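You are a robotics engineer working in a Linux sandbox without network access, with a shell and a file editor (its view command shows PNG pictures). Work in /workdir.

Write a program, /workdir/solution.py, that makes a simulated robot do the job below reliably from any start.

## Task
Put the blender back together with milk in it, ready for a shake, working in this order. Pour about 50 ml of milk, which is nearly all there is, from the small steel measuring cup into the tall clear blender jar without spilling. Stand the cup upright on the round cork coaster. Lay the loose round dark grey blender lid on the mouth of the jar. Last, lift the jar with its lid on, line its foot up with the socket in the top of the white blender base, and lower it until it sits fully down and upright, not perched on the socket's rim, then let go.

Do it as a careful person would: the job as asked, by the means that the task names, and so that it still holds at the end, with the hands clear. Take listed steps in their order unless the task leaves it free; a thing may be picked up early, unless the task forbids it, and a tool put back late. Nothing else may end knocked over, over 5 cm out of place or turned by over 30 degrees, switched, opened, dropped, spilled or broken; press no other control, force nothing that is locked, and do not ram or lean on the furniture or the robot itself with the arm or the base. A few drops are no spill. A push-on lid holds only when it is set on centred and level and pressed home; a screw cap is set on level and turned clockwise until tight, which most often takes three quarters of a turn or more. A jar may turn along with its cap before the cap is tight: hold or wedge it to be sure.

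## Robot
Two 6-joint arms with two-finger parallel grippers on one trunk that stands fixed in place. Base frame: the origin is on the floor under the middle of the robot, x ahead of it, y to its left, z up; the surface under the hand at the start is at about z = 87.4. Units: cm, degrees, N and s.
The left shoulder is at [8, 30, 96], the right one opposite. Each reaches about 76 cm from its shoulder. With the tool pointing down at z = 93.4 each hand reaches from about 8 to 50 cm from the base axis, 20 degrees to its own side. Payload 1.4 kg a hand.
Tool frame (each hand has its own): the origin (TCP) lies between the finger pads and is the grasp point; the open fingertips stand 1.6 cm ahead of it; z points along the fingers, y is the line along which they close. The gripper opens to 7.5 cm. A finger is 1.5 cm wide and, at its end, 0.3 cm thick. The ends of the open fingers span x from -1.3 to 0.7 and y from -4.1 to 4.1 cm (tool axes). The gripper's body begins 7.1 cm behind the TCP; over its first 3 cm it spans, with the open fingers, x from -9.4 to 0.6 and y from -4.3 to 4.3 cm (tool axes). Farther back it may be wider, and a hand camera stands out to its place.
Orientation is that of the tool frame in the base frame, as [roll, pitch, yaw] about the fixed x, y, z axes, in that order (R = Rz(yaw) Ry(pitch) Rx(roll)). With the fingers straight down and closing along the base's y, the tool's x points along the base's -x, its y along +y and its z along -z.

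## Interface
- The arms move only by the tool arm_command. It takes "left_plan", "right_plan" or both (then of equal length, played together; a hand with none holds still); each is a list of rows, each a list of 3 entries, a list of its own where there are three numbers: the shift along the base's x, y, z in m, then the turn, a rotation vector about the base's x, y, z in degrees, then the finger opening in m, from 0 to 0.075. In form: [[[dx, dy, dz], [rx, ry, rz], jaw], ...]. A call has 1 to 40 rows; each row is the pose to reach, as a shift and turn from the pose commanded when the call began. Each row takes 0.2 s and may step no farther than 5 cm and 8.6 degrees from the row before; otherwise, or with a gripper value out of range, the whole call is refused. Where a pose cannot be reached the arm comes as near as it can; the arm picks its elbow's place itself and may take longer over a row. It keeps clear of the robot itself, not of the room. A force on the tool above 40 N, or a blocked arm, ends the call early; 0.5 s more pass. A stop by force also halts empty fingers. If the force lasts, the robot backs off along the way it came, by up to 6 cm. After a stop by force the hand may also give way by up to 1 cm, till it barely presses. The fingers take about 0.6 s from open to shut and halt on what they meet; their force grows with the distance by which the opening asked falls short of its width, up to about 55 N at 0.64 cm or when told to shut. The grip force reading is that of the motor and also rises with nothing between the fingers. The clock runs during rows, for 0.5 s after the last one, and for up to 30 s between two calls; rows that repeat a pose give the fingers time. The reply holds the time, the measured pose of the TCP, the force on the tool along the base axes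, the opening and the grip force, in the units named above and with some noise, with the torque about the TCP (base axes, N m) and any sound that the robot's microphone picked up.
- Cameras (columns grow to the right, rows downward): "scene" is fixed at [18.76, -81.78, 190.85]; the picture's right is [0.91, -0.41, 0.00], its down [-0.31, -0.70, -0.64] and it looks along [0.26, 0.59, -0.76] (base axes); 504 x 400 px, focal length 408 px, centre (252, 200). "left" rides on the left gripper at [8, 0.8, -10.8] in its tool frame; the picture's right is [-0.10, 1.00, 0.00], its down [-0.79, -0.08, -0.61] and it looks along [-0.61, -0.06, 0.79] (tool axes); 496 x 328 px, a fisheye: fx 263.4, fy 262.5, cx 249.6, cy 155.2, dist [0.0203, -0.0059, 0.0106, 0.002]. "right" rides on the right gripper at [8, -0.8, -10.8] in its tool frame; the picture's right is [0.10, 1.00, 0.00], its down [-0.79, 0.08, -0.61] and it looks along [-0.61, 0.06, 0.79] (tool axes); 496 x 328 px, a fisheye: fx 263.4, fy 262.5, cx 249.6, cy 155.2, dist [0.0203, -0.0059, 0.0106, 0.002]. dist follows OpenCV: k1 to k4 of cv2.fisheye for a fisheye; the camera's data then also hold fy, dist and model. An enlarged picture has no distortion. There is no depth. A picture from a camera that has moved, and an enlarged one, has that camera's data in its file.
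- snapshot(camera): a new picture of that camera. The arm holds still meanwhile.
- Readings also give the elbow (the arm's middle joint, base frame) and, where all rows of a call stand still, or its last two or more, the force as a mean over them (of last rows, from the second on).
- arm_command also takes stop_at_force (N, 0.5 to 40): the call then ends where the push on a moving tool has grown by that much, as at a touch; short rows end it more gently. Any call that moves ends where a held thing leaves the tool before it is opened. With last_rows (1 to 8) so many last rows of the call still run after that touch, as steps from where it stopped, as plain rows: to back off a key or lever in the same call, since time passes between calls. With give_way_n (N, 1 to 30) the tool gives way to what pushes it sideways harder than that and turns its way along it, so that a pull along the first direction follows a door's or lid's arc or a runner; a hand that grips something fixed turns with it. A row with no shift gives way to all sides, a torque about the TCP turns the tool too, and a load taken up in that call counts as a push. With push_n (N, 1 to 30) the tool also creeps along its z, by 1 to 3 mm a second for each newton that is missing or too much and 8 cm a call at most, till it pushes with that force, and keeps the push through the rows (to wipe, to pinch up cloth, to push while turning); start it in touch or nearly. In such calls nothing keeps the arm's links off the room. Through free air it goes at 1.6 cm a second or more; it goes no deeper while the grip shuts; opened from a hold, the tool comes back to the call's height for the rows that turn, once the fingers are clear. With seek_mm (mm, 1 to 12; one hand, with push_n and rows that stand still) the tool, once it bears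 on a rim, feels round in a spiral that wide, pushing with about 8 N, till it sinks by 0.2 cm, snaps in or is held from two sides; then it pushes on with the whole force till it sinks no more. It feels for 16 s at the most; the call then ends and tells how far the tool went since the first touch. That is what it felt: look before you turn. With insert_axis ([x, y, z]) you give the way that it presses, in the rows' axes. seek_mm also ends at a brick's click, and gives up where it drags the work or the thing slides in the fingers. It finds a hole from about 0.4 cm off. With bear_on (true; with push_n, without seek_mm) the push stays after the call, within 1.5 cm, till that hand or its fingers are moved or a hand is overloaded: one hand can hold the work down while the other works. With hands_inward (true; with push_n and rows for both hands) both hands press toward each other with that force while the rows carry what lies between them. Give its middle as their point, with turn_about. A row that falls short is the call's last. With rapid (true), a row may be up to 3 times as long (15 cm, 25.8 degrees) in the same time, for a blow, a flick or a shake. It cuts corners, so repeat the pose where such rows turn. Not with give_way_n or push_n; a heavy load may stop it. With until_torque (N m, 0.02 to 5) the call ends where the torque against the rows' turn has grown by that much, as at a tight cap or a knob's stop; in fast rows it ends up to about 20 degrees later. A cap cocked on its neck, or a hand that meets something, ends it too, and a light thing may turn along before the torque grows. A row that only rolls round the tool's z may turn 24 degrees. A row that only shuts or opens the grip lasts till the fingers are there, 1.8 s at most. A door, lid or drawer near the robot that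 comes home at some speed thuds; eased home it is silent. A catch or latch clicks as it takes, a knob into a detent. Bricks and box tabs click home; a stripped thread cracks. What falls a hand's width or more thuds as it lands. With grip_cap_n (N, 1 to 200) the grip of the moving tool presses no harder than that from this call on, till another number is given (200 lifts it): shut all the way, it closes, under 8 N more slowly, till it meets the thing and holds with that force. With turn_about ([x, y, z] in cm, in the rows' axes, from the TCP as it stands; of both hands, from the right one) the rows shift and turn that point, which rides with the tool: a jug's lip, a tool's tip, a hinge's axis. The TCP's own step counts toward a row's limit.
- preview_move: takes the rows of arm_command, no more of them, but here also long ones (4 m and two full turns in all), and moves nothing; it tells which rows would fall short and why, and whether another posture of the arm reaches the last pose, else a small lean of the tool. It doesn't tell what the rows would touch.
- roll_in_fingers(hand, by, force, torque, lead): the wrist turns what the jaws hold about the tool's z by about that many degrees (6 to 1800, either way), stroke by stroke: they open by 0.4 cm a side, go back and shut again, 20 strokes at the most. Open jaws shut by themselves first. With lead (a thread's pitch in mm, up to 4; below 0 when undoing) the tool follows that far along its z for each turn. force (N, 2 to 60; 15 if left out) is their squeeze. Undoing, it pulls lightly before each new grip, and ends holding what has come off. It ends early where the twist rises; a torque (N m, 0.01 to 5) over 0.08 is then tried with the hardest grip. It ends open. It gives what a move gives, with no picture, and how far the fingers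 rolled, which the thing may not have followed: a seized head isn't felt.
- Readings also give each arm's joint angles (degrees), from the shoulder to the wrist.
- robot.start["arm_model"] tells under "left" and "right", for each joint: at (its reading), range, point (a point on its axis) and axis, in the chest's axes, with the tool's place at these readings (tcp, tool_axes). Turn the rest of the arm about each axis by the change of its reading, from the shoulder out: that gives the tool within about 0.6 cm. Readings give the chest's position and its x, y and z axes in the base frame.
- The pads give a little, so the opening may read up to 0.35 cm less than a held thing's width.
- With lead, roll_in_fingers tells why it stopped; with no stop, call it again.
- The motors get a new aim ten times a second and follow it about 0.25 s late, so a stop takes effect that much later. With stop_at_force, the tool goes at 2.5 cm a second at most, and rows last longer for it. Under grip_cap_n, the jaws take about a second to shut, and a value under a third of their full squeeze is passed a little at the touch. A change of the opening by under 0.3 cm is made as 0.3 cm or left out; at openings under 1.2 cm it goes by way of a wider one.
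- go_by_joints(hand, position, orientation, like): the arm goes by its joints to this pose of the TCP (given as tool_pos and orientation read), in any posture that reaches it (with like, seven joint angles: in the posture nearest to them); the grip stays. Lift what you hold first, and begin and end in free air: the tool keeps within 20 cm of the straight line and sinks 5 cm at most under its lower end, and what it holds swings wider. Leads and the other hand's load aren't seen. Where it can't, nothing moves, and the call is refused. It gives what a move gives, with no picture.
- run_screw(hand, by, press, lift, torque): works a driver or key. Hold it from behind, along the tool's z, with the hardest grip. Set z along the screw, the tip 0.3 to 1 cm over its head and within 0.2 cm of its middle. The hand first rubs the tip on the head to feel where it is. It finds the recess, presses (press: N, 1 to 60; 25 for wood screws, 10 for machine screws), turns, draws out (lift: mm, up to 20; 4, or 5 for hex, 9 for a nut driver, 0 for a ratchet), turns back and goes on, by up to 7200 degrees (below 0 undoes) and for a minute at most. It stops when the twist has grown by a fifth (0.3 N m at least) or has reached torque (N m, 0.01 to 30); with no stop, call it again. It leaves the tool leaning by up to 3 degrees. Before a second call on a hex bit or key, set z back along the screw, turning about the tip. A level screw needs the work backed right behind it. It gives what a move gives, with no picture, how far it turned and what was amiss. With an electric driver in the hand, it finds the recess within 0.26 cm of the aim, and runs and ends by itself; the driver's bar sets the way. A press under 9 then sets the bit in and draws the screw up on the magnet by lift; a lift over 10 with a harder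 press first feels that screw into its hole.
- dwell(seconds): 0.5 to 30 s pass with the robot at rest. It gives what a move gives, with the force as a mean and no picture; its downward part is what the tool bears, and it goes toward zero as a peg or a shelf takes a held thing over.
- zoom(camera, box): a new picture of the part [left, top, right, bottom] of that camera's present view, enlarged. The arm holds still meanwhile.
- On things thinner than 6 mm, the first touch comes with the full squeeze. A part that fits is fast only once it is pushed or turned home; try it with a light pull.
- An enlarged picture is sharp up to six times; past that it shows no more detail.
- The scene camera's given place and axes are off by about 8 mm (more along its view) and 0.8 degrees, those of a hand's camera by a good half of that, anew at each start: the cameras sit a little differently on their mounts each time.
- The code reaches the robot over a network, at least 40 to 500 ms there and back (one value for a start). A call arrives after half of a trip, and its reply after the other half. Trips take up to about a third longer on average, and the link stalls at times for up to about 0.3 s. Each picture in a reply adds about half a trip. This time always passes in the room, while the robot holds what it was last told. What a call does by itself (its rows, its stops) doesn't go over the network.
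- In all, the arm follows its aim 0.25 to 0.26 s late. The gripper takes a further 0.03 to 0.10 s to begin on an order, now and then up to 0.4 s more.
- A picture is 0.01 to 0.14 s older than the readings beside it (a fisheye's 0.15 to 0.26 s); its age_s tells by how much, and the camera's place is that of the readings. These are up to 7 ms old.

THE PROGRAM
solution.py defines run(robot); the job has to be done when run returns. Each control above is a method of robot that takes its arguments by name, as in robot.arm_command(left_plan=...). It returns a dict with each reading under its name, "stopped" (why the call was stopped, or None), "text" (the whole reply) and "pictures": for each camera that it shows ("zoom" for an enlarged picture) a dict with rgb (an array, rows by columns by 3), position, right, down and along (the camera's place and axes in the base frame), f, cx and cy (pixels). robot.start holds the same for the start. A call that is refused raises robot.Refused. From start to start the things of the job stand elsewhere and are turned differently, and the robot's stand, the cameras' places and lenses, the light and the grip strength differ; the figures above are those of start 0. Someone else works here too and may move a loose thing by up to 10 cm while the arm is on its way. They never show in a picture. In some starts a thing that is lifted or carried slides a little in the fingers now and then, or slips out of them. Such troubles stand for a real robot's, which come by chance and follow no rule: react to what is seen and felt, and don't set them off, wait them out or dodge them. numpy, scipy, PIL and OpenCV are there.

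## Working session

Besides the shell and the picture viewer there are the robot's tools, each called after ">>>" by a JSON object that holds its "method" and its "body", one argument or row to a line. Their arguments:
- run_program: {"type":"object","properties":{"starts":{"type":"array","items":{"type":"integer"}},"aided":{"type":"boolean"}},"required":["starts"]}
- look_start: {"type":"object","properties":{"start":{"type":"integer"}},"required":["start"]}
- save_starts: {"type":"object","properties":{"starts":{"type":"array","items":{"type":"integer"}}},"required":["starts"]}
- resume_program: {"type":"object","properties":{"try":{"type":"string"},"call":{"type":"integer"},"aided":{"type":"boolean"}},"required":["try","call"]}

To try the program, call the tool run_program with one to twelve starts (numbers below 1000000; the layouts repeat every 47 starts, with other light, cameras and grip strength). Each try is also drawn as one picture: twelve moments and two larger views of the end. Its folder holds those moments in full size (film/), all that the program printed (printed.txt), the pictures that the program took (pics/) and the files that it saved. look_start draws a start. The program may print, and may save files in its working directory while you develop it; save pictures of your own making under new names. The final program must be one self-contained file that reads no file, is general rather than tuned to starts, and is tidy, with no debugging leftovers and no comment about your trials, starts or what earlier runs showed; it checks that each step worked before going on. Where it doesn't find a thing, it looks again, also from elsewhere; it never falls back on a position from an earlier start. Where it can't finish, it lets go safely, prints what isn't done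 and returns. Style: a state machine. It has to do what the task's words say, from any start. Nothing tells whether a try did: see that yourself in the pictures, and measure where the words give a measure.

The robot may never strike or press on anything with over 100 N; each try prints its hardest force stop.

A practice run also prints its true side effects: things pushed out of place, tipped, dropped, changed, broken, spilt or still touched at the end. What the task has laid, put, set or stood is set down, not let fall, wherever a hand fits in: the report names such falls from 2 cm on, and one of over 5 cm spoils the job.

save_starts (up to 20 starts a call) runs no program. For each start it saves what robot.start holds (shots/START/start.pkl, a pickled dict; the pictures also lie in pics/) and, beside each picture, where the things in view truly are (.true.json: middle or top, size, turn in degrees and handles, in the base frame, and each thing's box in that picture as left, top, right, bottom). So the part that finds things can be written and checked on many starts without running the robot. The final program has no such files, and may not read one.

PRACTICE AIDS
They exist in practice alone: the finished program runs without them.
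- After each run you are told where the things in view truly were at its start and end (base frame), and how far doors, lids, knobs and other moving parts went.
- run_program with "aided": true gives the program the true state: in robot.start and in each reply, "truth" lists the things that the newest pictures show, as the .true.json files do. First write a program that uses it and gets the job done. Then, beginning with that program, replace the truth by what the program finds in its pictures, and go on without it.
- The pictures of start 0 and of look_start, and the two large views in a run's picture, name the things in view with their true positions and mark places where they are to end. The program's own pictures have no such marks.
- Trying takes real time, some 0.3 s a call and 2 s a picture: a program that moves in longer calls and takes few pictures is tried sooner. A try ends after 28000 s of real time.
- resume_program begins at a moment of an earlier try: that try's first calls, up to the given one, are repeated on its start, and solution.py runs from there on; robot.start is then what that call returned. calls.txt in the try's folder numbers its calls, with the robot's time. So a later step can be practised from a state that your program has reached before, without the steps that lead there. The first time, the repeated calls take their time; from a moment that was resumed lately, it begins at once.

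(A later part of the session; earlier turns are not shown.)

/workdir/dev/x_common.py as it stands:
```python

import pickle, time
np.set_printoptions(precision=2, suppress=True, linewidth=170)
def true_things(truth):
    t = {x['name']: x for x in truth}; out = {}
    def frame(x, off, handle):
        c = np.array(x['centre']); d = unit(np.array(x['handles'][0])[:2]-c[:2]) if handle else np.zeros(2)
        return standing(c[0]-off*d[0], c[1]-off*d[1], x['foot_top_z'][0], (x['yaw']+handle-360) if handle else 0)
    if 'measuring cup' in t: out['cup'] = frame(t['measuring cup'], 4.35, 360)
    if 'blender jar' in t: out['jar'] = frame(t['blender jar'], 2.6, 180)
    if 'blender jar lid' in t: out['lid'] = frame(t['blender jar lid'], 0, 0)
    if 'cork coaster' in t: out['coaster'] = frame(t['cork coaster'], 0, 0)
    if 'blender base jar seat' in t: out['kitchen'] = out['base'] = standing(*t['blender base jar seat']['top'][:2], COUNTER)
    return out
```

```bash
cd /workdir && cat src/p65_plans.py src/p45_body.py src/p30_room.py
```

```text
# ---------------------------------------------------------------- grips and plans

# T is the tool in the thing's frame, and back the way from there to where the open hand waits.
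# The opening lies between the two widths while the thing is held. A cup pours toward lip.
Grip = namedtuple("Grip", "T back jaw widths cost lip", defaults=[0.0])


def jar_grips():
    """The fingers cross the handle, so that the jar's weight bears on their faces."""
    for across, depth, cost in ((58, 1.8, 0.7), (72, 1.8, 0), (86, 1.8, 0), (99, 1.6, 0.7), (106, 0.5, 5)):
        for side, (lean, z) in product((1, -1), ((83, 10.8), (90, 11.2), (90, 12.6), (97, 13.8), (104, 14.8))):
            T = pose(spin(1, 5.2) @ pointing(180 + side * across, lean), [9.88 + 0.091 * z, 0, z]) @ pose(p=depth * UP)
            yield Grip(T, -(depth + 4.2) * T[:3, 2], 3.6, (1.1, 1.9), abs(lean - 93) / 20 + cost)


def cup_grips():
    """By the edges of the handle, or else by the rim, away from where it pours."""
    for lean, lip in product((-30, -15, 0, 15, 30, 42, 52, 58), (90, -90)):
        yield Grip(pose(pointing(180, lean), [7.8, 0, 4.9]), 4 * UP, 4.6, (1.3, 2.2), 0.5 * (not 0 <= lean < 55), lip)
    for place, side, lean in product((-110, -85, -60, -40, 40, 60, 85, 110), (1, -1), (25, 45)):
        T = standing(0, 0, 0, place) @ pose(pointing(90 * side, lean), [3.75, 0, CUP_HEIGHT - 0.6])
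        yield Grip(T, 4.5 * UP, 3.6, (0.1, 1.2), 2.0, place + 180)


def lid_grips():
    for heading, lean in product(range(-75, 76, 25), (40, 52)):
        yield Grip(pose(pointing(heading, lean), 3.3 * UP), 3.5 * UP, 6.8, (3.4, 4.3), 0.0)


GRIPS = {"jar": list(jar_grips()), "cup": list(cup_grips()), "lid": list(lid_grips())}
GRIPS["closed jar"] = GRIPS["jar"]
HEADINGS = np.arange(0, 360, 15.0)
LIFT, MOST_TILT, DIP, MOVE_COST = 2.5, 97.0, 7.0, 4.0


def shortfall(value, least, enough):
    """Nothing where the value is enough, more as it nears the least, and infinite below that."""
    return np.where(value > least, 2 * (np.maximum(enough - value, 0) / (enough - least)) ** 2, np.inf)


def strain(arm, chain, jaw, things):
    """How awkward it is for the tool to pass through a chain of poses (links, ..., 4, 4)."""
    q = arm.joints(np.asarray(chain))
    cost = shortfall(arm.room(q).min(0), 2, 14)
    fine = np.flatnonzero(np.isfinite(cost))
    for some in np.array_split(fine, len(fine) // 500 + 1):
        gaps = arm.gap(q.reshape(len(q), -1, 6)[:, some], jaw, things)
        cost.flat[some] += shortfall(gaps.min(0), 0.5, 2.2)
    return cost


def grip_strain(arm, grip, poses, things):
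    """The strain of taking or leaving a thing at these poses."""
    T = poses @ grip.T
    chain = [T, poses @ shifted(grip.T, grip.back)]
    reaches = arm.room(arm.joints(shifted(T, LIFT * UP))) > 2
    return np.where(reaches, strain(arm, chain, grip.jaw, things) + grip.cost / 2, np.inf)


def turned(T):
    """A pose in all headings."""
    return T @ standing(0, 0, 0, HEADINGS)


def free_places(name, things):
    """Poses on the counter at which a thing may be put down."""
    x, y = np.meshgrid(COUNTER_EDGE + np.arange(7.5, 21, 4), np.arange(-12, 46, 5.0))
    poses = turned(shifted(things["kitchen"], np.c_[x.ravel(), y.ravel(), 0 * x.ravel()])[:, None]).reshape(-1, 4, 4)
    return poses[room_gap(moved_balls(poses, SKIN[name]), without(things, name), worktop=False) > 2.0]


def pouring(jar, grip, heading, tilt):
    """The pose of the cup as it pours toward a heading, with all of it above the jar's mouth."""
    R = spin(2, heading) @ spin(1, tilt) @ spin(2, -grip.lip)
    high = JAR_HEIGHT + np.maximum(1.8, 1.4 + CUP_HEIGHT * np.cos(np.radians(tilt)))
    lip = jar[:3, 3] + spin(2, heading) @ [-1.5, 0, 0] + np.multiply.outer(high, UP)
    return pose(R, lip - R @ spin(2, grip.lip) @ [CUP_RIM, 0, CUP_HEIGHT])


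def pour_strain(arm, grip, things):
    """For each heading, the strain of pouring that way."""
    cups = np.array([pouring(things["jar"], grip, HEADINGS, tilt) for tilt in (0, 35, 70, MOST_TILT)])
    clear = room_gap(moved_balls(cups, SKIN["cup"]), without(things, "cup")).min(0) > 0.6
    return np.where(clear, strain(arm, cups @ grip.T, grip.widths[1], without(things, "cup")), np.inf)


def coaster_places(things):
    return turned(shifted(things["coaster"], COASTER_TOP * UP))


def coaster_strain(arm, grip, things):
    """For each heading, the strain of standing the cup on the coaster."""
    places, others = coaster_places(things), without(things, "cup", "coaster")
    clear = room_gap(moved_balls(places, SKIN["cup"]), others) > 0.4
    return np.where(clear, grip_strain(arm, grip, places, others), np.inf)


def lid_places(jars):
    return turned((jars @ LID_ON_JAR)[..., None, :, :])


def lid_strain(arm, grip, things, jars):
    """For each pose of the jar and each heading, the strain of laying the lid on it."""
    places = lid_places(jars)
    return strain(arm, [places @ grip.T, places @ shifted(grip.T, grip.back)], grip.jaw, without(things, "lid", "jar"))


def lid_strain_at(arms, things, jars):
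    """For each pose of the jar, the least strain of laying the lid on it."""
    spots, index = np.unique(jars[:, :3, 3].round(2), axis=0, return_inverse=True)
    costs = [lid_strain(arm, grip, things, pose(p=spots)).min(-1) for arm in arms for grip in GRIPS["lid"][:2]]
    return np.min(costs, 0)[index.ravel()]


def seat_places(things):
    return turned(shifted(things["base"], SOCKET_FLOOR * UP))


def dipping(arm, seats, ahead, aside, height, dip=DIP):
    """The jar's pose with the edge of its foot dipped on the side of the arm, shifted from a seat."""
    away = spin(2, bearing(seats[..., :3, 3] - arm_root(arm.hand)))
    R = away @ spin(1, -dip) @ inv(away) @ seats[..., :3, :3]
    return pose(R, seats[..., :3, 3] + away @ [ahead, aside, height])


def seat_strain(arm, grip, things, eye):
    """For each heading, the strain of seating the jar; the arm should not hide the socket from the eye."""
    seats = seat_places(things)
    chain = [seats @ shifted(grip.T, d) for d in (0 * UP, (SOCKET_DEPTH + LIFT) * UP, grip.back)]
    chain.append(dipping(arm, seats, 0, 0, SOCKET_DEPTH / 2) @ grip.T)
    cost = strain(arm, chain, grip.jaw, without(things, "jar", "closed jar", "lid"))
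    rim = placed(things["base"], ring(SOCKET_OUTER, SOCKET_RIM, 16))
    for i in np.flatnonzero(np.isfinite(cost)):
        cost[i] += 1.5 * hidden(eye, rim, arm.balls(arm.joints(chain[1][i]), 1.5)).mean()
    return cost


def easiest(costs):
    """The index of the cheapest heading, with cheap neighbours preferred."""
    if not np.isfinite(costs.min()):
        raise Trouble("the goal is out of reach with this grip")
    return (costs + (np.roll(costs, 1).clip(0, 3) + np.roll(costs, -1).clip(0, 3)) / 4).argmin()


Move = namedtuple("Move", "cost arm grip place")


def plan_move(name, T, arms, things, finish_with, finish_from, usable):
    """The first grip of the cheapest way to a goal, and the place for the thing if it must be put down.

    finish_with(arm, grip) is the cost of finishing with that grip, finish_from(poses) that of the pose
    from which the thing is taken for the last time, and usable(arm, grip) the cost of beginning with a grip.
    """
    pairs = list(product(arms, GRIPS[name]))
    now, finish = (np.array([cost(arm, grip) for arm, grip in pairs]) for cost in (usable, finish_with))
    direct = now + finish + finish_from(T[None])[0]
    best = Move(direct.min(), *pairs[direct.argmin()], None)
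    places = free_places(name, things)
    if best.cost < MOVE_COST + 1 or not len(places):
        return best
    table = np.array([grip_strain(arm, grip, places, without(things, name)) for arm, grip in pairs])
    left = (table + finish[:, None]).min(0) + finish_from(places)
    for _ in range(3):
        left = np.minimum(left, MOVE_COST + (table + (table + left).min(1, keepdims=True)).min(0))
    total = now[:, None] + MOVE_COST + table + left + apart(places, T) / 40
    i, k = np.unravel_index(total.argmin(), total.shape)
    return best if best.cost <= total[i, k] else Move(total[i, k], *pairs[i], places[k])


def paced(poses, step, angle):
    """Splits a path into the rows of several calls, each starting and ending gently."""
    lengths = np.maximum(np.linalg.norm(np.diff(poses[:, :3, 3], axis=0), axis=1) / step,
                         np.linalg.norm(turn_between(poses[:-1], poses[1:]), axis=1) / angle)
    s = np.r_[0, np.cumsum(lengths + 1e-6)]
    turning, calls = Slerp(s, Rotation.from_matrix(poses[:, :3, :3])), int(s[-1] / 24) + 1
    t = np.linspace(0, 1, int(1.5 * s[-1] / calls) + 2)[1:]
    for k in range(calls):
        at = np.minimum((k + t * t * (3 - 2 * t)) / calls, 1) * s[-1]
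        yield pose(turning(at).as_matrix(), np.stack([np.interp(at, s, c) for c in poses[:, :3, 3].T], -1))


class Stopped(Trouble):
    """The robot ended a move early."""


class Arm:
    """An arm with its readings. Poses are true ones, joint angles are those that it reads.

    Its errors are the offsets of six joints, the shift of its stand and the slip of its camera mount.
    """

    ERROR_SPREAD = np.array([0.8, 0.6, 0.8, 2.5, 2.5, 3.0, 1.2, 0.3, 0.3, 0.4, 0.4, 0.5, 0.35, 0.35, 0.35])
    FRICTION_LAG = np.array([0.14, 0.25, 0.32, 0.28, 0.23, 0.28])
    LAG_PER_SAG = np.array([0, 0.17, 0.11, 0.04, 0.04, 0.04])
    STIFFNESS = np.array([80.0, 80, 80, 10, 10, 10])
    MOST_TRAIL = 6.0

    def __init__(self, robot, hand):
        self.robot, self.hand = robot, hand
        self.errors, self.lag, self.jaw = np.zeros(15), np.zeros(6), WIDE
        self.load, self.aim_known = np.zeros(4), False
        self.read(robot.start)
        self.aim = self.meant = self.q
        self.mount = inv(forward(hand, self.q)) @ View(robot.start["pictures"][hand]).T

    def read(self, reply):
        R = Rotation.from_euler("xyz", reply[self.hand + "_orientation"], degrees=True).as_matrix()
        self.q = inverse(self.hand, pose(R, reply[self.hand + "_tool_pos"]))
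        if np.isnan(self.q).any():
            self.q = np.delete(reply[self.hand + "_joint angles"], 2)
        self.width = reply[self.hand + "_gripper_width"]

    def tool(self, q=None, errors=None):
        q, e = self.q if q is None else q, self.errors if errors is None else errors
        return shifted(forward(self.hand, q + e[:6]), e[6:9])

    def camera(self, q=None, errors=None):
        return self.tool(q, errors) @ nudge(self.mount, (self.errors if errors is None else errors)[9:])

    def joints(self, T):
        return inverse(self.hand, shifted(T, -self.errors[6:9])) - self.errors[:6]

    def room(self, q):
        return np.minimum(joint_room(q), joint_room(q + self.errors[:6]) + 2)

    def balls(self, q=None, jaw=None):
        q, jaw = self.q if q is None else q, self.width if jaw is None else jaw
        return arm_balls(self.hand, q + self.errors[:6], jaw) + np.r_[self.errors[6:9], 0]

    def gap(self, q, jaw, things, others=None):
        """Least gap of the arm from the room, the trunk, itself and the balls in others."""
        balls = self.balls(q, jaw)
        outer = balls[..., :-len(FORE_BALLS) - len(UPPER_BALLS), :]
        gaps = [room_gap(balls, things), (box_distance(outer[..., :3], TRUNK) - outer[..., 3]).min(-1),
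                ball_gap(outer[..., :-len(WRIST_BALLS), :], balls[..., -len(UPPER_BALLS):, :])]
        if others is not None:
            gaps.append(ball_gap(balls, others) - 2.0)
        return np.minimum.reduce(gaps)

    def route(self, goal, things, others, rng):
        """Tool poses that take the empty hand to another posture, or None."""
        def gap_of(q):
            return np.where(joint_room(q) > room, self.gap(q, self.jaw, things, others), -99)

        room = min(joint_room(np.array([self.q, goal])).min() - 0.5, 2.0)
        states = find_route(self.q, goal, np.array([1.5, 1.5, 2, 3, 4, 6]), np.array([20, 25, 25, 25, 25, 35]),
                            gap_of, rng)
        return None if states is None else self.tool(states)

    def sag(self, q):
        """Degrees by which each joint gives under the load (its centre times its weight, and its weight)."""
        moment = forward(self.hand, q + np.eye(7, 6, -1))[:, 2] @ self.load / 100
        return np.degrees(np.degrees(moment[1:] - moment[0]) / self.STIFFNESS)

    def _take(self, reply, aim):
        self.read(reply)
        self.aim = aim
        if reply["stopped"]:
            self.aim, self.meant, self.aim_known = self.q + self.sag(self.q), self.q, False
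            raise Stopped(reply["stopped"])

    def by_joints(self, aim):
        T, self.aim_known = forward(self.hand, aim), True
        angles = Rotation.from_matrix(T[:3, :3]).as_euler("xyz", degrees=True)
        try:
            reply = self.robot.go_by_joints(hand=self.hand, position=T[:3, 3].tolist(), orientation=angles.tolist(),
                                            like=np.insert(aim, 2, 0).tolist())
        except self.robot.Refused:
            return self.by_rows([aim])
        self._take(reply, aim)

    def by_rows(self, aims):
        begin = forward(self.hand, self.aim)
        rows = through([begin] + list(forward(self.hand, aims)), 4.9, 8.5)[1:]
        plan = [[((T[:3, 3] - begin[:3, 3]) / 100).tolist(), turn_between(begin, T).tolist(), self.jaw / 100]
                for T in rows]
        self._take(self.robot.arm_command(**{self.hand + "_plan": plan}), aims[-1])

    def _play(self, aims, expected):
        """Rows count a tool that ends far behind its aim as blocked, so heavy loads go by the joints."""
        if not self.aim_known:
            self.by_joints(np.clip(self.aim, JOINT_LOW + 1, JOINT_HIGH - 1))
        aims = np.clip(aims, JOINT_LOW + 1, JOINT_HIGH - 1)
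        places = forward(self.hand, np.vstack([self.aim, aims]))[:, :3, 3]
        if np.linalg.norm(places[-1] - forward(self.hand, expected)[:3, 3]) < self.MOST_TRAIL:
            return self.by_rows(aims)
        way = np.cumsum(np.linalg.norm(np.diff(places, axis=0), axis=1))
        for share in np.linspace(0, 1, int(way[-1] / 5) + 2)[1:-1]:
            self.by_joints(aims[np.abs(way - share * way[-1]).argmin()])
        self.by_joints(aims[-1])

    def follow(self, poses, step=3.5, angle=7.0, touching=False):
        """Moves along the poses; each joint's aim leads by what friction and the load take away.

        In touch with something, it goes on from where it was meant to be, so that pressure does not build up.
        """
        for part in paced(through([self.tool(self.meant if touching else self.q)] + list(poses)), step, angle):
            wanted, begin = self.joints(part), self.meant if touching else self.q
            if np.isnan(wanted).any():
                raise Trouble("a pose on the way is out of reach")
            rest, aims = self.aim - begin - self.lag - self.sag(begin), []
            for before, q in zip(np.vstack([begin, wanted]), wanted):
                sag = self.sag(q)
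                most = self.FRICTION_LAG + self.LAG_PER_SAG * np.abs(sag)
                self.lag = np.clip(self.lag + 4 * (q - before), -most, most)
                aims.append(q + self.lag + sag + rest)
            self.meant = wanted[-1]
            self._play(aims, self.meant)

    def bear(self, weight, centre=(0, 0, 0)):
        """Takes up or gives up a load without moving."""
        bare = self.aim - self.sag(self.q)
        self.load = weight * np.r_[centre, 1.0]
        self._play(np.linspace(self.aim, bare + self.sag(self.q), 7)[1:], self.q)

    def relax(self):
        """Aims at where the arm is, so that it does not spring when the fingers open."""
        self.load, self.lag, self.meant = np.zeros(4), np.zeros(6), self.q
        self.aim = self.aim if self.aim_known else self.q
        self._play(np.linspace(self.aim, self.q, 4)[1:], self.q)

    def miss(self, T):
        """How far the tool is from T, with a degree counted as 0.15 cm."""
        now = self.tool()
        return max(np.linalg.norm(now[:3, 3] - T[:3, 3]), 0.15 * np.linalg.norm(turn_between(now, T)))

    def settle(self, T, within=0.15):
        for _ in range(5):
            if self.miss(T) < within:
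                return
            self.follow([T], 1.0, 2.5)

    def set_jaw(self, jaw):
        self.jaw = jaw
        self.by_rows([self.aim] * 3)


# ---------------------------------------------------------------- the things and the room

# A thing's frame lies in the middle of its underside, with x toward its handle.
# The base's frame lies on the counter under its socket.
COUNTER = 91.4
CUP_RIM, CUP_HEIGHT, CUP_HANDLE_END, CUP_HANDLE_WIDTH = 3.9, 5.2, 12.6, 2.0
JAR_RIM, JAR_HEIGHT, FOOT, FOOT_HEIGHT = 7.2, 22.0, 4.8, 3.0
JAR_HANDLE = np.array([[7.0, 0, 20.1], [9.8, 0, 19.9], [11.1, 0, 19.2], [11.5, 0, 17.8],
                       [10.7, 0, 9.0], [9.8, 0, 7.9], [6.0, 0, 7.0]])
TUBE = 0.82
LID_RIM, LID_PLUG, LID_TOP, KNOB, KNOB_TOP = 7.5, 1.0, 1.8, 2.0, 4.2
COASTER_RIM, COASTER_TOP = 4.8, 0.5
SOCKET_INNER, SOCKET_OUTER, SOCKET_FLOOR, SOCKET_RIM = 5.14, 5.77, 13.5, 16.5
SOCKET_DEPTH = SOCKET_RIM - SOCKET_FLOOR
LID_ON_JAR = pose(p=(0, 0, JAR_HEIGHT - 0.6))

# Cones are (lower radius, upper radius, lower z, upper z); a wall is an open cone;
# a tube is a line of points with a radius.
SHAPES = {
    "cup": {"cones": [(3.75, CUP_RIM, 0, CUP_HEIGHT)],
            "tube": (np.array([[4.5, 0, 5.0], [11.7, 0, 5.0]]), 1.0)},
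    "jar": {"cones": [(FOOT, FOOT, 0, FOOT_HEIGHT), (5.9, 6.8, 4, 16)],
            "walls": [(6.7, 7.1, 16, JAR_HEIGHT)], "tube": (JAR_HANDLE, TUBE)},
    "lid": {"cones": [(LID_RIM, LID_RIM, 0, LID_TOP)],
            "tube": (np.array([[0, 0, 2.0], [0, 0, 2.4]]), KNOB)},
    "coaster": {"cones": [(COASTER_RIM, COASTER_RIM, 0, COASTER_TOP)]},
    "base": {"cones": [(11.8, 11.8, 0, 8.7), (9, 7.3, 8.7, SOCKET_FLOOR)],
             "walls": [(5.6, 5.6, SOCKET_FLOOR, SOCKET_RIM)]},
}
SHAPES["closed jar"] = {"cones": SHAPES["jar"]["cones"] + [(6.8, 7.3, 16, 22), (LID_RIM, LID_RIM, 22, 23.2),
                                                           (KNOB, KNOB, 23.2, 25.7)], "tube": SHAPES["jar"]["tube"]}

# Furniture and appliances to keep clear of: boxes as (x, x, y, y, z, z) and upright drums as
# (x, y, radius, height). The frame of the "kitchen" lies where the base is first seen.
COUNTER_EDGE, STRIP_RIGHT, STRIP_LEFT = -40.0, -39.0, 60.0
WORKTOPS = np.array([[COUNTER_EDGE - 0.5, 99, -200, 200, -99, 0], [-200, 99, -200, STRIP_RIGHT, -99, 0.5]])
FURNITURE = np.array([[-12, 99, -200, 200, 51, 200], [-13, 99, -200, -32, 0, 22],
                      [-200, 99, -200, -47, 0, 17], [-46, 99, -200, -48, 0, 40],
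                      [-36, 99, STRIP_LEFT, 200, 0, 9]])
APPLIANCES = np.array([[2, -20.3, 9.5, 25], [-7, -23.5, 5, 22], [-6.8, -14.6, 2.4, 5],
                       [1.3, 31.2, 14.1, 13], [1.3, 31.2, 11.5, 19], [1.3, 17.5, 4.5, 13.5], [1.3, 45, 4.5, 13.5]])
TRUNK = np.array([[-20, 13, -39, 39, 0, 90], [-9, 2, -5, 5, 0, 250],
                  [0, 12, 24, 36, 0, 100], [0, 12, -36, -24, 0, 100]])


def rounded(*excess):
    """Distance to a solid from how far a point lies beyond it along each of its axes."""
    outside = np.sqrt(sum(np.maximum(e, 0) ** 2 for e in excess))
    return outside + np.minimum(np.maximum.reduce(excess), 0)


def box_distance(X, boxes):
    return np.minimum.reduce([rounded(*[np.maximum(b[2 * i] - X[..., i], X[..., i] - b[2 * i + 1])
                                        for i in range(3)]) for b in boxes])


def shape_distance(name, X):
    shape, r, z = SHAPES[name], np.hypot(X[..., 0], X[..., 1]), X[..., 2]
    found = []
    for kind in ("cones", "walls"):
        for r0, r1, z0, z1 in shape.get(kind, ()):
            out = r - np.interp(z, [z0, z1], [r0, r1])
            found.append(rounded(out if kind == "cones" else np.abs(out) - 0.15, np.maximum(z0 - z, z - z1)))
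    if "tube" in shape:
        points, radius = shape["tube"]
        for a, d in zip(points, np.diff(points, axis=0)):
            t = np.clip((X - a) @ d / (d @ d), 0, 1)
            found.append(np.linalg.norm(X - a - t[..., None] * d, axis=-1) - radius)
    return np.minimum.reduce(found)


def ring(radius, z, n=48):
    a = np.arange(n) * 2 * np.pi / n
    return np.c_[radius * np.cos(a), radius * np.sin(a), np.full(n, z)]


def along(points, step):
    """Evenly spaced points on a line through the given ones."""
    s = np.r_[0, np.cumsum(np.linalg.norm(np.diff(points, axis=0), axis=1))]
    t = np.linspace(0, s[-1], int(s[-1] / step) + 2)
    return np.stack([np.interp(t, s, c) for c in np.transpose(points)], -1)


def skin_of(name):
    """Small balls on the surface of a thing."""
    shape, parts = SHAPES[name], []
    for r0, r1, z0, z1 in shape["cones"] + shape.get("walls", []):
        for r, z in along([[r0, z0], [r1, z1]], 5.0):
            parts.append(np.c_[ring(r, z, 14), np.zeros(14)])
    parts.append(np.c_[ring(shape["cones"][0][0] / 2, 0, 6), np.zeros(6)])
    if "tube" in shape:
        line = along(shape["tube"][0], 2.5)
        parts.append(np.c_[line, np.full(len(line), shape["tube"][1])])
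    return np.vstack(parts)


SKIN = {name: skin_of(name) for name in SHAPES}


def ball_gap(A, B):
    """Least gap between two sets of balls; either may be stacked."""
    a, b = A[..., :3], B[..., :3]
    square = (a * a).sum(-1)[..., None] + (b * b).sum(-1)[..., None, :] - 2 * a @ np.swapaxes(b, -1, -2)
    return (np.sqrt(np.maximum(square, 0)) - A[..., 3:] - B[..., None, :, 3]).min((-1, -2))


def room_gap(balls, things, worktop=True):
    """Least gap of balls (..., n, 4) from the things and the kitchen."""
    X, found = balls[..., :3], []
    for name, T in without(things, "kitchen").items():
        found.append(shape_distance(name, (X - T[:3, 3]) @ T[:3, :3]))
    if "kitchen" in things:
        L = X - things["kitchen"][:3, 3]
        found.append(box_distance(L, np.vstack([FURNITURE, WORKTOPS]) if worktop else FURNITURE))
        found += [rounded(np.hypot(L[..., 0] - x, L[..., 1] - y) - r, L[..., 2] - h) for x, y, r, h in APPLIANCES]
    else:
        found.append(box_distance(X, [[30, 200, -200, 200, 0, COUNTER + 24]]))
    return (np.minimum.reduce(found) - balls[..., 3]).min(-1)


def without(things, *names):
    return {name: T for name, T in things.items() if name not in names}
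```

```bash
cd /workdir && cat dev/x_log.py dev/mk.sh dev/lib.py dev/sl.py; ls; ls -t tries 2>/dev/null | head -20
```

```text
import pickle, time, os
np.set_printoptions(precision=2, suppress=True, linewidth=170)
LOG=open('log.txt','w'); DUMP=[]; CLOCK=[0,0]; T0=time.time(); PICS=[0]
def log(*a): print('%4.0f #%d'%tuple(CLOCK),*a,file=LOG,flush=True)
_print=print
def print(*a,**k):
    _print(*a,**k)
    if 'file' not in k: log('PRINT',*a)
def fmt(T): return '(%.2f,%.2f,%.2f h%.1f t%.1f)'%(*T[:3,3],heading_of(T),tilt_of(T))
class Spy:
    def __init__(s, robot): s.r=robot; s.start=robot.start; s.Refused=robot.Refused; s.truth={x['name']:x for x in robot.start.get('truth',[])}
    def __getattr__(s, k):
        def f(**kw):
            r=getattr(s.r,k)(**kw); CLOCK[1]+=1; PICS[0]+=k in('zoom','snapshot')
            if 'time_s' in r: CLOCK[0]=r['time_s']
            if r.get('stopped'): log('STOPPED',k,r['stopped'])
            for line in r.get('text','').split('\n'):
                if 'sound' in line.lower() or 'hear' in line.lower(): log('SOUND',line[:200])
            for x in r.get('truth',[]): s.truth[x['name']]=x
            return r
        return f
NAMES={'jar':'blender jar','closed jar':'blender jar','cup':'measuring cup','lid':'blender jar lid','coaster':'cork coaster','base':'blender base jar seat'}
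def tru(name):
    x=JOB.robot.truth.get(NAMES[name])
    return '' if not x else 'TRUE %s y%s t%s z%s'%(x.get('centre',x.get('top')),x.get('yaw'),x.get('tilt'),x.get('foot_top_z',[0])[0])
def dump(kind,name,looks,T):
    views=[dict({k:v for k,v in l.view.__dict__.items() if k!='grey'},free=np.packbits(l.free>0)) for l in looks]
    pickle.dump(dict(kind=kind,name=name,views=views,T=T,truth=dict(JOB.robot.truth),things=dict(JOB.things),tool=[a.tool() for a in JOB.arms]),open('look%03d.pkl'%len(DUMP),'wb')); DUMP.append(kind); return 'L%d'%(len(DUMP)-1)
def each(looks,o,T): return np.array([score([l],o,T) for l in looks])
def wrap(cls,name,before=None,after=None):
    f=getattr(cls,name)
    def g(self,*a,**k):
        if before: before(self,*a,**k)
        r=f(self,*a,**k)
        if after: after(self,r,*a,**k)
        return r
    g.__name__=name; setattr(cls,name,g)
_fit=fit_standing
def fit_standing(looks,name,T,reach):
    F,sure=_fit(looks,name,T,reach)
    if reach!=0.5: log('fit',name,fmt(F),'d',(F-T)[:2,3],'sure %.2f'%sure,*[each(looks,o,F) for o in OUTLINES[name] if o is not None],tru(name),dump('fit',name,looks,F))
    return F,sure
_looks=Body.looks
def looks_(self,*a,**k):
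    self.last_looks=_looks(self,*a,**k); return self.last_looks
Body.looks=looks_
def b_held(self,*a): self.before=self.held_pose()
def a_held(self,r,*a):
    T=self.held_pose(); n=self.held.name; L=self.last_looks
    log('held',n,fmt(T),'d',(T-self.before)[:3,3],turn_between(self.before,T).round(1),each(L,whole(n),T),'w',self.held.arm.width,tru(n),dump('held',n,L,T))
wrap(Hands,'see_held',b_held,a_held)
def b_ref(self,n,**k): self.before=self.things[n]
for _k in('refine','see_askew'): wrap(Body,_k,b_ref,lambda s,r,n,_k=_k,**k: log(_k,n,bool(r),fmt(s.things[n]),'d',(s.things[n]-s.before)[:3,3],each(s.last_looks,OUTLINES[n][0],s.things[n]),tru(n),dump(_k,n,s.last_looks,s.things[n])))
_missing=missing
def missing(looks,n,T):
    r=_missing(looks,n,T)
    if r: log('missing?',n,matched(looks,OUTLINES[n][0],T[None],0.06)[:,0],tru(n),dump('missing',n,looks,T))
    return r
def gname(name,g):
    if 'jar' in name: return 'b%.0f/l%.0f/z%.0f'%(wrapped(bearing(g.T[:3,2])-180),np.degrees(np.arccos(-g.T[2,2])),g.T[2,3])
    return ('rim' if g.cost>=2 else 'hdl')+'%.0f'%np.degrees(np.arccos(-g.T[2,2]))
wrap(Hands,'plan',None,lambda s,m,n,*a: log('plan',n,'%.1f'%m.cost,m.arm.hand,gname(n,m.grip),None if m.place is None else fmt(m.place)))
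wrap(Hands,'lower',None,lambda s,r,T: log('lowered',(s.held_pose()-T)[:3,3]))
wrap(Arm,'set_jaw',None,lambda s,r,j: j or log('closed',s.width))
def b_sock(s,a): s.before=a.errors.copy()
wrap(Job,'post_at_socket',b_sock,lambda s,r,a: log('helper',bool(r),(a.errors-s.before)[6:9],'eye',a.camera()[:3,3].round(),'base',fmt(s.things['base']),each(s.last_looks,whole('base'),s.things['base']),dump('base','base',s.last_looks,s.things['base'])))
wrap(Job,'calibrate',None,lambda s,r: [log('cal',a.hand,len(s.sightings[a.hand]),a.errors.round(1)) for a in s.arms])
wrap(Job,'measure_milk',None,lambda s,r: log('milk %.1f'%r,[round(float(milk_seen([l],s.things['cup']) or -1),1) for l in s.last_looks],dump('milk','cup',s.last_looks,s.things['cup'])))
def save_job(self,name):
    d={k:v for k,v in self.__dict__.items() if k not in('survey','robot','arms','counter','sightings','held','way_out','failed_grips','last_looks','scene')}
    d['_arms']=[{k:v for k,v in a.__dict__.items() if k!='robot'} for a in self.arms]; d['_views']=[self.scene.__dict__]
    h=self.held; d['_held']=h and (h.name,self.arms.index(h.arm),[g is h.grip for g in GRIPS[h.name]].index(True),h.T); d['_state']=name; d['_clock']=list(CLOCK)
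    pickle.dump(d,open('state%d.pkl'%CLOCK[1],'wb'))
def enter(name):
    def f(self):
        if self.calibrated and name not in('recover','give_up'): self.arms[0].by_rows([self.arms[0].aim]); save_job(self,name)
        log('==',name,'real %.0f cpu %.0f pics %d'%(time.time()-T0,time.process_time(),PICS[0]))
    return f
for n in 'survey calibrate take_cup pour stand_cup check_milk place_jar take_lid lay_lid take_jar seat_jar inspect recover free_hand give_up'.split(): wrap(Job,n,enter(n))
RESUME=None
def run(robot):
    global JOB
    spy=Spy(robot)
    if not RESUME: JOB=Job(spy); return JOB.run()
    d=pickle.load(open(RESUME,'rb')); JOB=Job(spy) if 0 else Job.__new__(Job); JOB.robot=spy
    def made(cls,x): o=cls.__new__(cls); o.__dict__.update(x); return o
    JOB.arms=[made(Arm,dict(a,robot=spy)) for a in d.pop('_arms')]; JOB.scene=made(View,d.pop('_views')[0])
    h=d.pop('_held'); JOB.held=h and Held(h[0],JOB.arms[h[1]],GRIPS[h[0]][h[2]],h[3]); JOB.way_out=None; JOB.failed_grips=[]
    state=d.pop('_state'); CLOCK[:]=d.pop('_clock'); JOB.__dict__.update(d); JOB.survey=getattr(JOB,state); JOB.run()
#!/bin/bash
cd /workdir; cat src/p*.py dev/x_log.py > solution.py; [ -n "$1" ] && echo "RESUME='/workdir/runs/$1'" >> solution.py; [ -n "$2" ] && cat dev/$2 >> solution.py; python -m py_compile solution.py
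import glob, sys, pickle, json, os, time
exec(''.join(open(f).read() for f in sorted(glob.glob('/workdir/src/p*.py'))), globals())
np.set_printoptions(precision=2, suppress=True, linewidth=170)
def load(s): return pickle.load(open(f'/workdir/shots/{s}/start.pkl','rb'))
def truth(s): return {x['name']:x for x in json.load(open(f'/workdir/shots/{s}/pics/000_scene.true.json'))['things']}
def tile(ims,n,path='/workdir/dev/a.png'):
    ims=list(ims); h=max(i.shape[0] for i in ims); w=max(i.shape[1] for i in ims)
    ims=[np.dstack([i]*3) if i.ndim==2 else i for i in ims]
    ims=[cv2.copyMakeBorder(i,0,h-i.shape[0],0,w-i.shape[1],0) for i in ims]
    while len(ims)%n: ims.append(ims[0]*0)
    cv2.imwrite(path,np.vstack([np.hstack(ims[i:i+n]) for i in range(0,len(ims),n)])[...,::-1])
def mkview(d):
    v=View.__new__(View); v.__dict__.update(d); return v
def data(s,run='029'):
    d=pickle.load(open(f'/workdir/runs/{run}_start{s}/data.pkl','rb')); return d['th'],[mkview(x) for x in d['strips']],{k:mkview(x) for k,x in d['views'].items()}
SS=[0,2,5,8,11,12,17,19,23,27,31,38]
def small(im,f): return cv2.resize(im,None,fx=f,fy=f,interpolation=cv2.INTER_AREA)
def draw(view,outline,T,f=2,col=(255,0,0),im=None):
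    im=cv2.resize(view.rgb,None,fx=f,fy=f,interpolation=cv2.INTER_CUBIC) if im is None else im
    X=placed(T,outline[:,:3]); way=outline[:,3:6]@T[:3,:3].T; te=(view.eye-T[:3,3])@T[:3,:3]-outline[:,:3]
    sh=((te*outline[:,6:9]).sum(-1)>=0)&((te*outline[:,9:12]).sum(-1)>=0); X=silhouette(X,way,outline[:,12:13],view.eye)
    for u,v in (view.project(X)[sh]+0.5)*f-0.5: cv2.circle(im,(int(u*16),int(v*16)),12,col,-1,cv2.LINE_AA,4)
    return im
exec(open('/workdir/dev/x_common.py').read())
class FakeRobot:
    def __init__(s,start): s.start=start
def layout(s):
    st=load(s); arms=[Arm(FakeRobot(st),h) for h in ('right','left')]
    return true_things(json.load(open(f'/workdir/shots/{s}/pics/000_scene.true.json'))['things']),arms,np.array(st['pictures']['scene']['position'])
def fmt(T): return '(%.0f,%.0f,%.0f)'%(T[0,3],T[1,3],heading_of(T))
def gname(name,g):
    if name=='jar': return 'b%.0f/l%.0f/z%.0f'%(wrapped(bearing(g.T[:3,2])-180),np.degrees(np.arccos(-g.T[2,2])),g.T[2,3])
    return ('rim' if g.cost>=2 else 'hdl')+'%.0f'%np.degrees(np.arccos(-g.T[2,2]))
def getlook(run,i):
    d=pickle.load(open(f'/workdir/runs/{run}/look{i:03d}.pkl','rb')); d['looks']=[]
    for x in d['views']:
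        v=mkview(x); l=Look(v); l.free=(x['free'] if x['free'].ndim==2 else np.unpackbits(x['free'])[:l.free.size].reshape(l.free.shape)).astype(np.float32); d['looks'].append(l)
    return d
def overlay(l,o,T,f=1.3,im=None,col=(255,0,0)):
    if im is None:
        im=l.view.rgb.copy(); im[l.free==0,2]=np.minimum(im[l.free==0,2].astype(int)+50,255); im=cv2.resize(im,None,fx=f,fy=f,interpolation=cv2.INTER_CUBIC)
    return draw(l.view,o,T,f,col,im)
def getjob(path):
    d=pickle.load(open('/workdir/runs/'+path,'rb')); J=Job.__new__(Job); J.robot=None
    def made(cls,x): o=cls.__new__(cls); o.__dict__.update(x); return o
    J.arms=[made(Arm,dict(a,robot=None)) for a in d.pop('_arms')]; J.scene,*J.strips=[made(View,v) for v in d.pop('_views')]
    h=d.pop('_held'); J.held=h and Held(h[0],J.arms[h[1]],GRIPS[h[0]][min(h[2],len(GRIPS[h[0]])-1)],h[3]); J.way_out=None; J.failed_grips=[]; J.__dict__.update(d); return J
from lib import *
ims=[]
for a in sys.argv[3:]:
    i,_,k=a.partition(':'); d=getlook(sys.argv[1],int(i))
    for j,l in enumerate(d['looks']):
        if k=='' or int(k)==j: ims.append(overlay(l,whole(d['name']),d['T'])); cv2.putText(ims[-1],i,(5,20),0,.7,(0,255,0),2)
tile(ims,int(sys.argv[2]))
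__pycache__
dev
pics
runs
shots
solution.py
src
start0
```

```bash
cd /workdir && ls runs | tail -12; df -h . | tail -1; grep -n -A70 "== take_jar" runs/038_start38/log.txt | cut -c1-200 | head -75
```

```text
034_start8
035_start8
036_start8
037_start8
038_start0
038_start1
038_start12
038_start17
038_start23
038_start24
038_start38
038_start5
/dev/vda        252G  4.6G   77G   6% /
133: 620 #427 == take_jar real 1126 cpu 117 pics 223
134- 620 #428 refine closed jar True (47.74,17.21,91.40 h135.1 t0.0) d [-0.1   0.04  0.  ] [0.64] TRUE [46.5, 18.9, 102.4] y-45.0 t0 z91.4 L81
135- 620 #429 refine base True (76.08,-15.95,91.40 h0.0 t0.0) d [0.01 0.01 0.  ] [0.6] TRUE [76.5, -16.5, 104.9] y-80.0 tNone z0 L82
136- 620 #429 plan closed jar 0.5 right b73/l106/z15 None
137- 652 #446 closed 1.62
138- 655 #450 held closed jar (47.45,16.60,92.03 h134.4 t3.0) d [-0.09 -0.4  -0.11] [-0.6  0.1 -1. ] [0.65 0.13] w 1.62 TRUE [46.5, 19.2, 102.6] y-45.0 t3 z91.1 L83
139- 660 #451 == seat_jar real 1210 cpu 123 pics 233
140- 660 #452 missing? cup [0.05 0.32] TRUE [41.6, 30.7, 94.5] y152.0 t0 z91.9 L84
141- 684 #473 helper True [ 0.3  -0.32 -0.53] eye [ 44.  23. 115.] base (76.08,-15.95,91.40 h0.0 t0.0) [0.16 0.12] L85
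142- 684 #476 held closed jar (72.00,-17.92,108.77 h154.5 t20.7) d [-4.12 -2.01 -1.7 ] [-10.7  17.7   5.9] [0.54 0.23] w 1.69 TRUE [73.1, -15.2, 120.0] y-27.0 t21 z105.7 L86
143- 695 #484 held closed jar (73.53,-18.22,108.27 h144.5 t5.2) d [-3.48 -2.42 -1.32] [-5.5  9.5 -5.8] [0.72 0.24] w 1.72 TRUE [72.0, -16.5, 119.7] y-36.0 t5 z108.0 L87
144- 704 #487 STOPPED arm_command stopped in row 2 (right hand): the arm was blocked; the commanded pose is now the measured one
145- 704 #487 PRINT seat_jar: stopped in row 2 (right hand): the arm was blocked; the commanded pose is now the measured one
146- 704 #487 == recover real 1306 cpu 131 pics 248
147: 708 #492 == take_jar real 1312 cpu 132 pics 249
148- 708 #493 refine base True (76.08,-15.97,91.40 h0.0 t0.0) d [-0.   -0.01  0.  ] [0.61] TRUE [76.5, -16.5, 104.9] y-80.0 tNone z0 L88
149- 708 #493 plan closed jar 0.2 right b73/l106/z15 None
150- 710 #494 == seat_jar real 1315 cpu 132 pics 250
151- 726 #504 helper True [-0.    0.09  0.05] eye [ 50.  15. 113.] base (76.08,-15.97,91.40 h0.0 t0.0) [0.25 0.62] L89
152- 726 #507 held closed jar (73.69,-18.26,110.97 h147.0 t7.5) d [-2.43 -2.05 -0.35] [-5.2  6.4 -2.8] [0.72 0.22] w 1.72 TRUE [72.8, -16.4, 122.4] y-34.0 t8 z110.1 L90
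153- 738 #516 held closed jar (76.67,-16.04,108.09 h149.4 t1.6) d [-0.27 -0.52  0.09] [-0.3  0.6 -1. ] [0.61 0.23] w 1.7 TRUE [74.5, -15.3, 119.4] y-31.0 t2 z108.0 L91
154- 748 #524 held closed jar (77.23,-15.65,107.83 h150.8 t2.8) d [ 0.18  0.02 -0.27] [-0.5 -0.   0.4] [0.66 0.3 ] w 1.7 TRUE [74.6, -14.9, 119.2] y-30.0 t3 z107.6 L92
155- 770 #537 held closed jar (77.31,-15.67,107.53 h148.9 t2.5) d [1.48 0.82 1.18] [ 1.8 -5.7  0.3] [0.58 0.3 ] w 1.67 TRUE [74.8, -15.1, 118.8] y-31.0 t2 z107.4 L93
156- 779 #541 held closed jar (76.88,-15.64,107.90 h149.0 t6.1) d [ 1.29  1.09 -0.13] [ 3.4 -3.   0.5] [0.63 0.25] w 1.67 TRUE [76.0, -15.0, 119.6] y-31.0 t6 z107.3 L94
157- 790 #549 held closed jar (75.33,-16.86,107.95 h148.3 t2.4) d [-2.06 -1.2  -0.99] [-2.8  6.4 -1.7] [0.71 0.26] w 1.69 TRUE [73.5, -15.8, 119.5] y-32.0 t3 z108.1 L95
158- 801 #557 held closed jar (77.32,-15.79,108.64 h149.5 t3.9) d [-0.06 -0.24 -0.1 ] [ 0.   0.1 -0.6] [0.63 0.25] w 1.68 TRUE [74.5, -15.4, 120.0] y-31.0 t4 z108.2 L96
159- 824 #570 held closed jar (77.78,-15.70,107.35 h149.2 t5.0) d [1.88 1.02 1.31] [ 1.5 -6.5  1.3] [0.6  0.23] w 1.66 TRUE [74.6, -15.1, 118.6] y-31.0 t5 z106.7 L97
160- 833 #574 held closed jar (77.17,-15.65,107.68 h148.9 t4.0) d [ 1.62  1.34 -0.01] [ 4.  -4.4  0.6] [0.65 0.28] w 1.66 TRUE [75.8, -15.2, 119.4] y-31.0 t4 z107.5 L98
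161- 842 #580 held closed jar (74.04,-16.92,108.27 h147.1 t3.5) d [-2.96 -2.08 -1.11] [-3.8  8.8 -3.7] [0.71 0.27] w 1.7 TRUE [72.5, -15.8, 119.8] y-33.0 t4 z108.2 L99
162- 853 #588 held closed jar (77.20,-15.03,107.83 h150.1 t3.2) d [ 0.14  0.19 -0.33] [ 0.1 -0.   0.3] [0.64 0.29] w 1.69 TRUE [74.4, -14.6, 119.3] y-30.0 t3 z107.7 L100
163- 875 #601 held closed jar (77.25,-15.59,107.15 h150.2 t3.3) d [1.49 0.95 0.98] [ 1.9 -5.2  1.5] [0.63 0.19] w 1.67 TRUE [74.3, -15.2, 118.7] y-30.0 t3 z107.1 L101
164- 885 #605 held closed jar (75.91,-15.74,106.79 h149.5 t9.3) d [ 0.73  0.96 -0.12] [ 2.7 -1.4  0.5] [0.68 0.17] w 1.67 TRUE [75.6, -15.1, 118.5] y-31.0 t9 z105.7 L102
165- 896 #613 held closed jar (76.78,-16.70,109.21 h148.9 t5.2) d [-0.44 -0.51 -0.62] [-0.5  1.7 -1. ] [0.66 0.17] w 1.68 TRUE [73.5, -16.3, 120.6] y-31.0 t5 z108.6 L103
166- 914 #623 held closed jar (76.59,-15.75,104.72 h149.0 t4.2) d [ 0.36 -0.05  0.65] [-0.7 -1.7  0.6] [0.61 0.25] w 1.66 TRUE [73.6, -14.9, 116.0] y-31.0 t4 z104.3 L104
167- 927 #628 == inspect real 1629 cpu 184 pics 302
168- 942 #633 refine cup True (44.61,28.83,91.90 h152.1 t0.0) d [-0.04 -0.    0.  ] [0.71] TRUE [41.6, 30.7, 94.5] y152.0 t0 z91.9 L105
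169- 942 #634 refine coaster True (44.91,28.56,91.40 h0.0 t0.0) d [0.01 0.01 0.  ] [0.95] TRUE [45.6, 28.6, 91.6] y6.0 t0 z91.4 L106
170- 942 #635 see_askew closed jar True (76.27,-15.93,104.68 h150.0 t0.5) d [-0.24 -0.24 -0.22] [0.63] TRUE [74.3, -15.2, 115.9] y-31.0 t0 z104.9 L107
171- 942 #635 PRINT The blender is ready.
```

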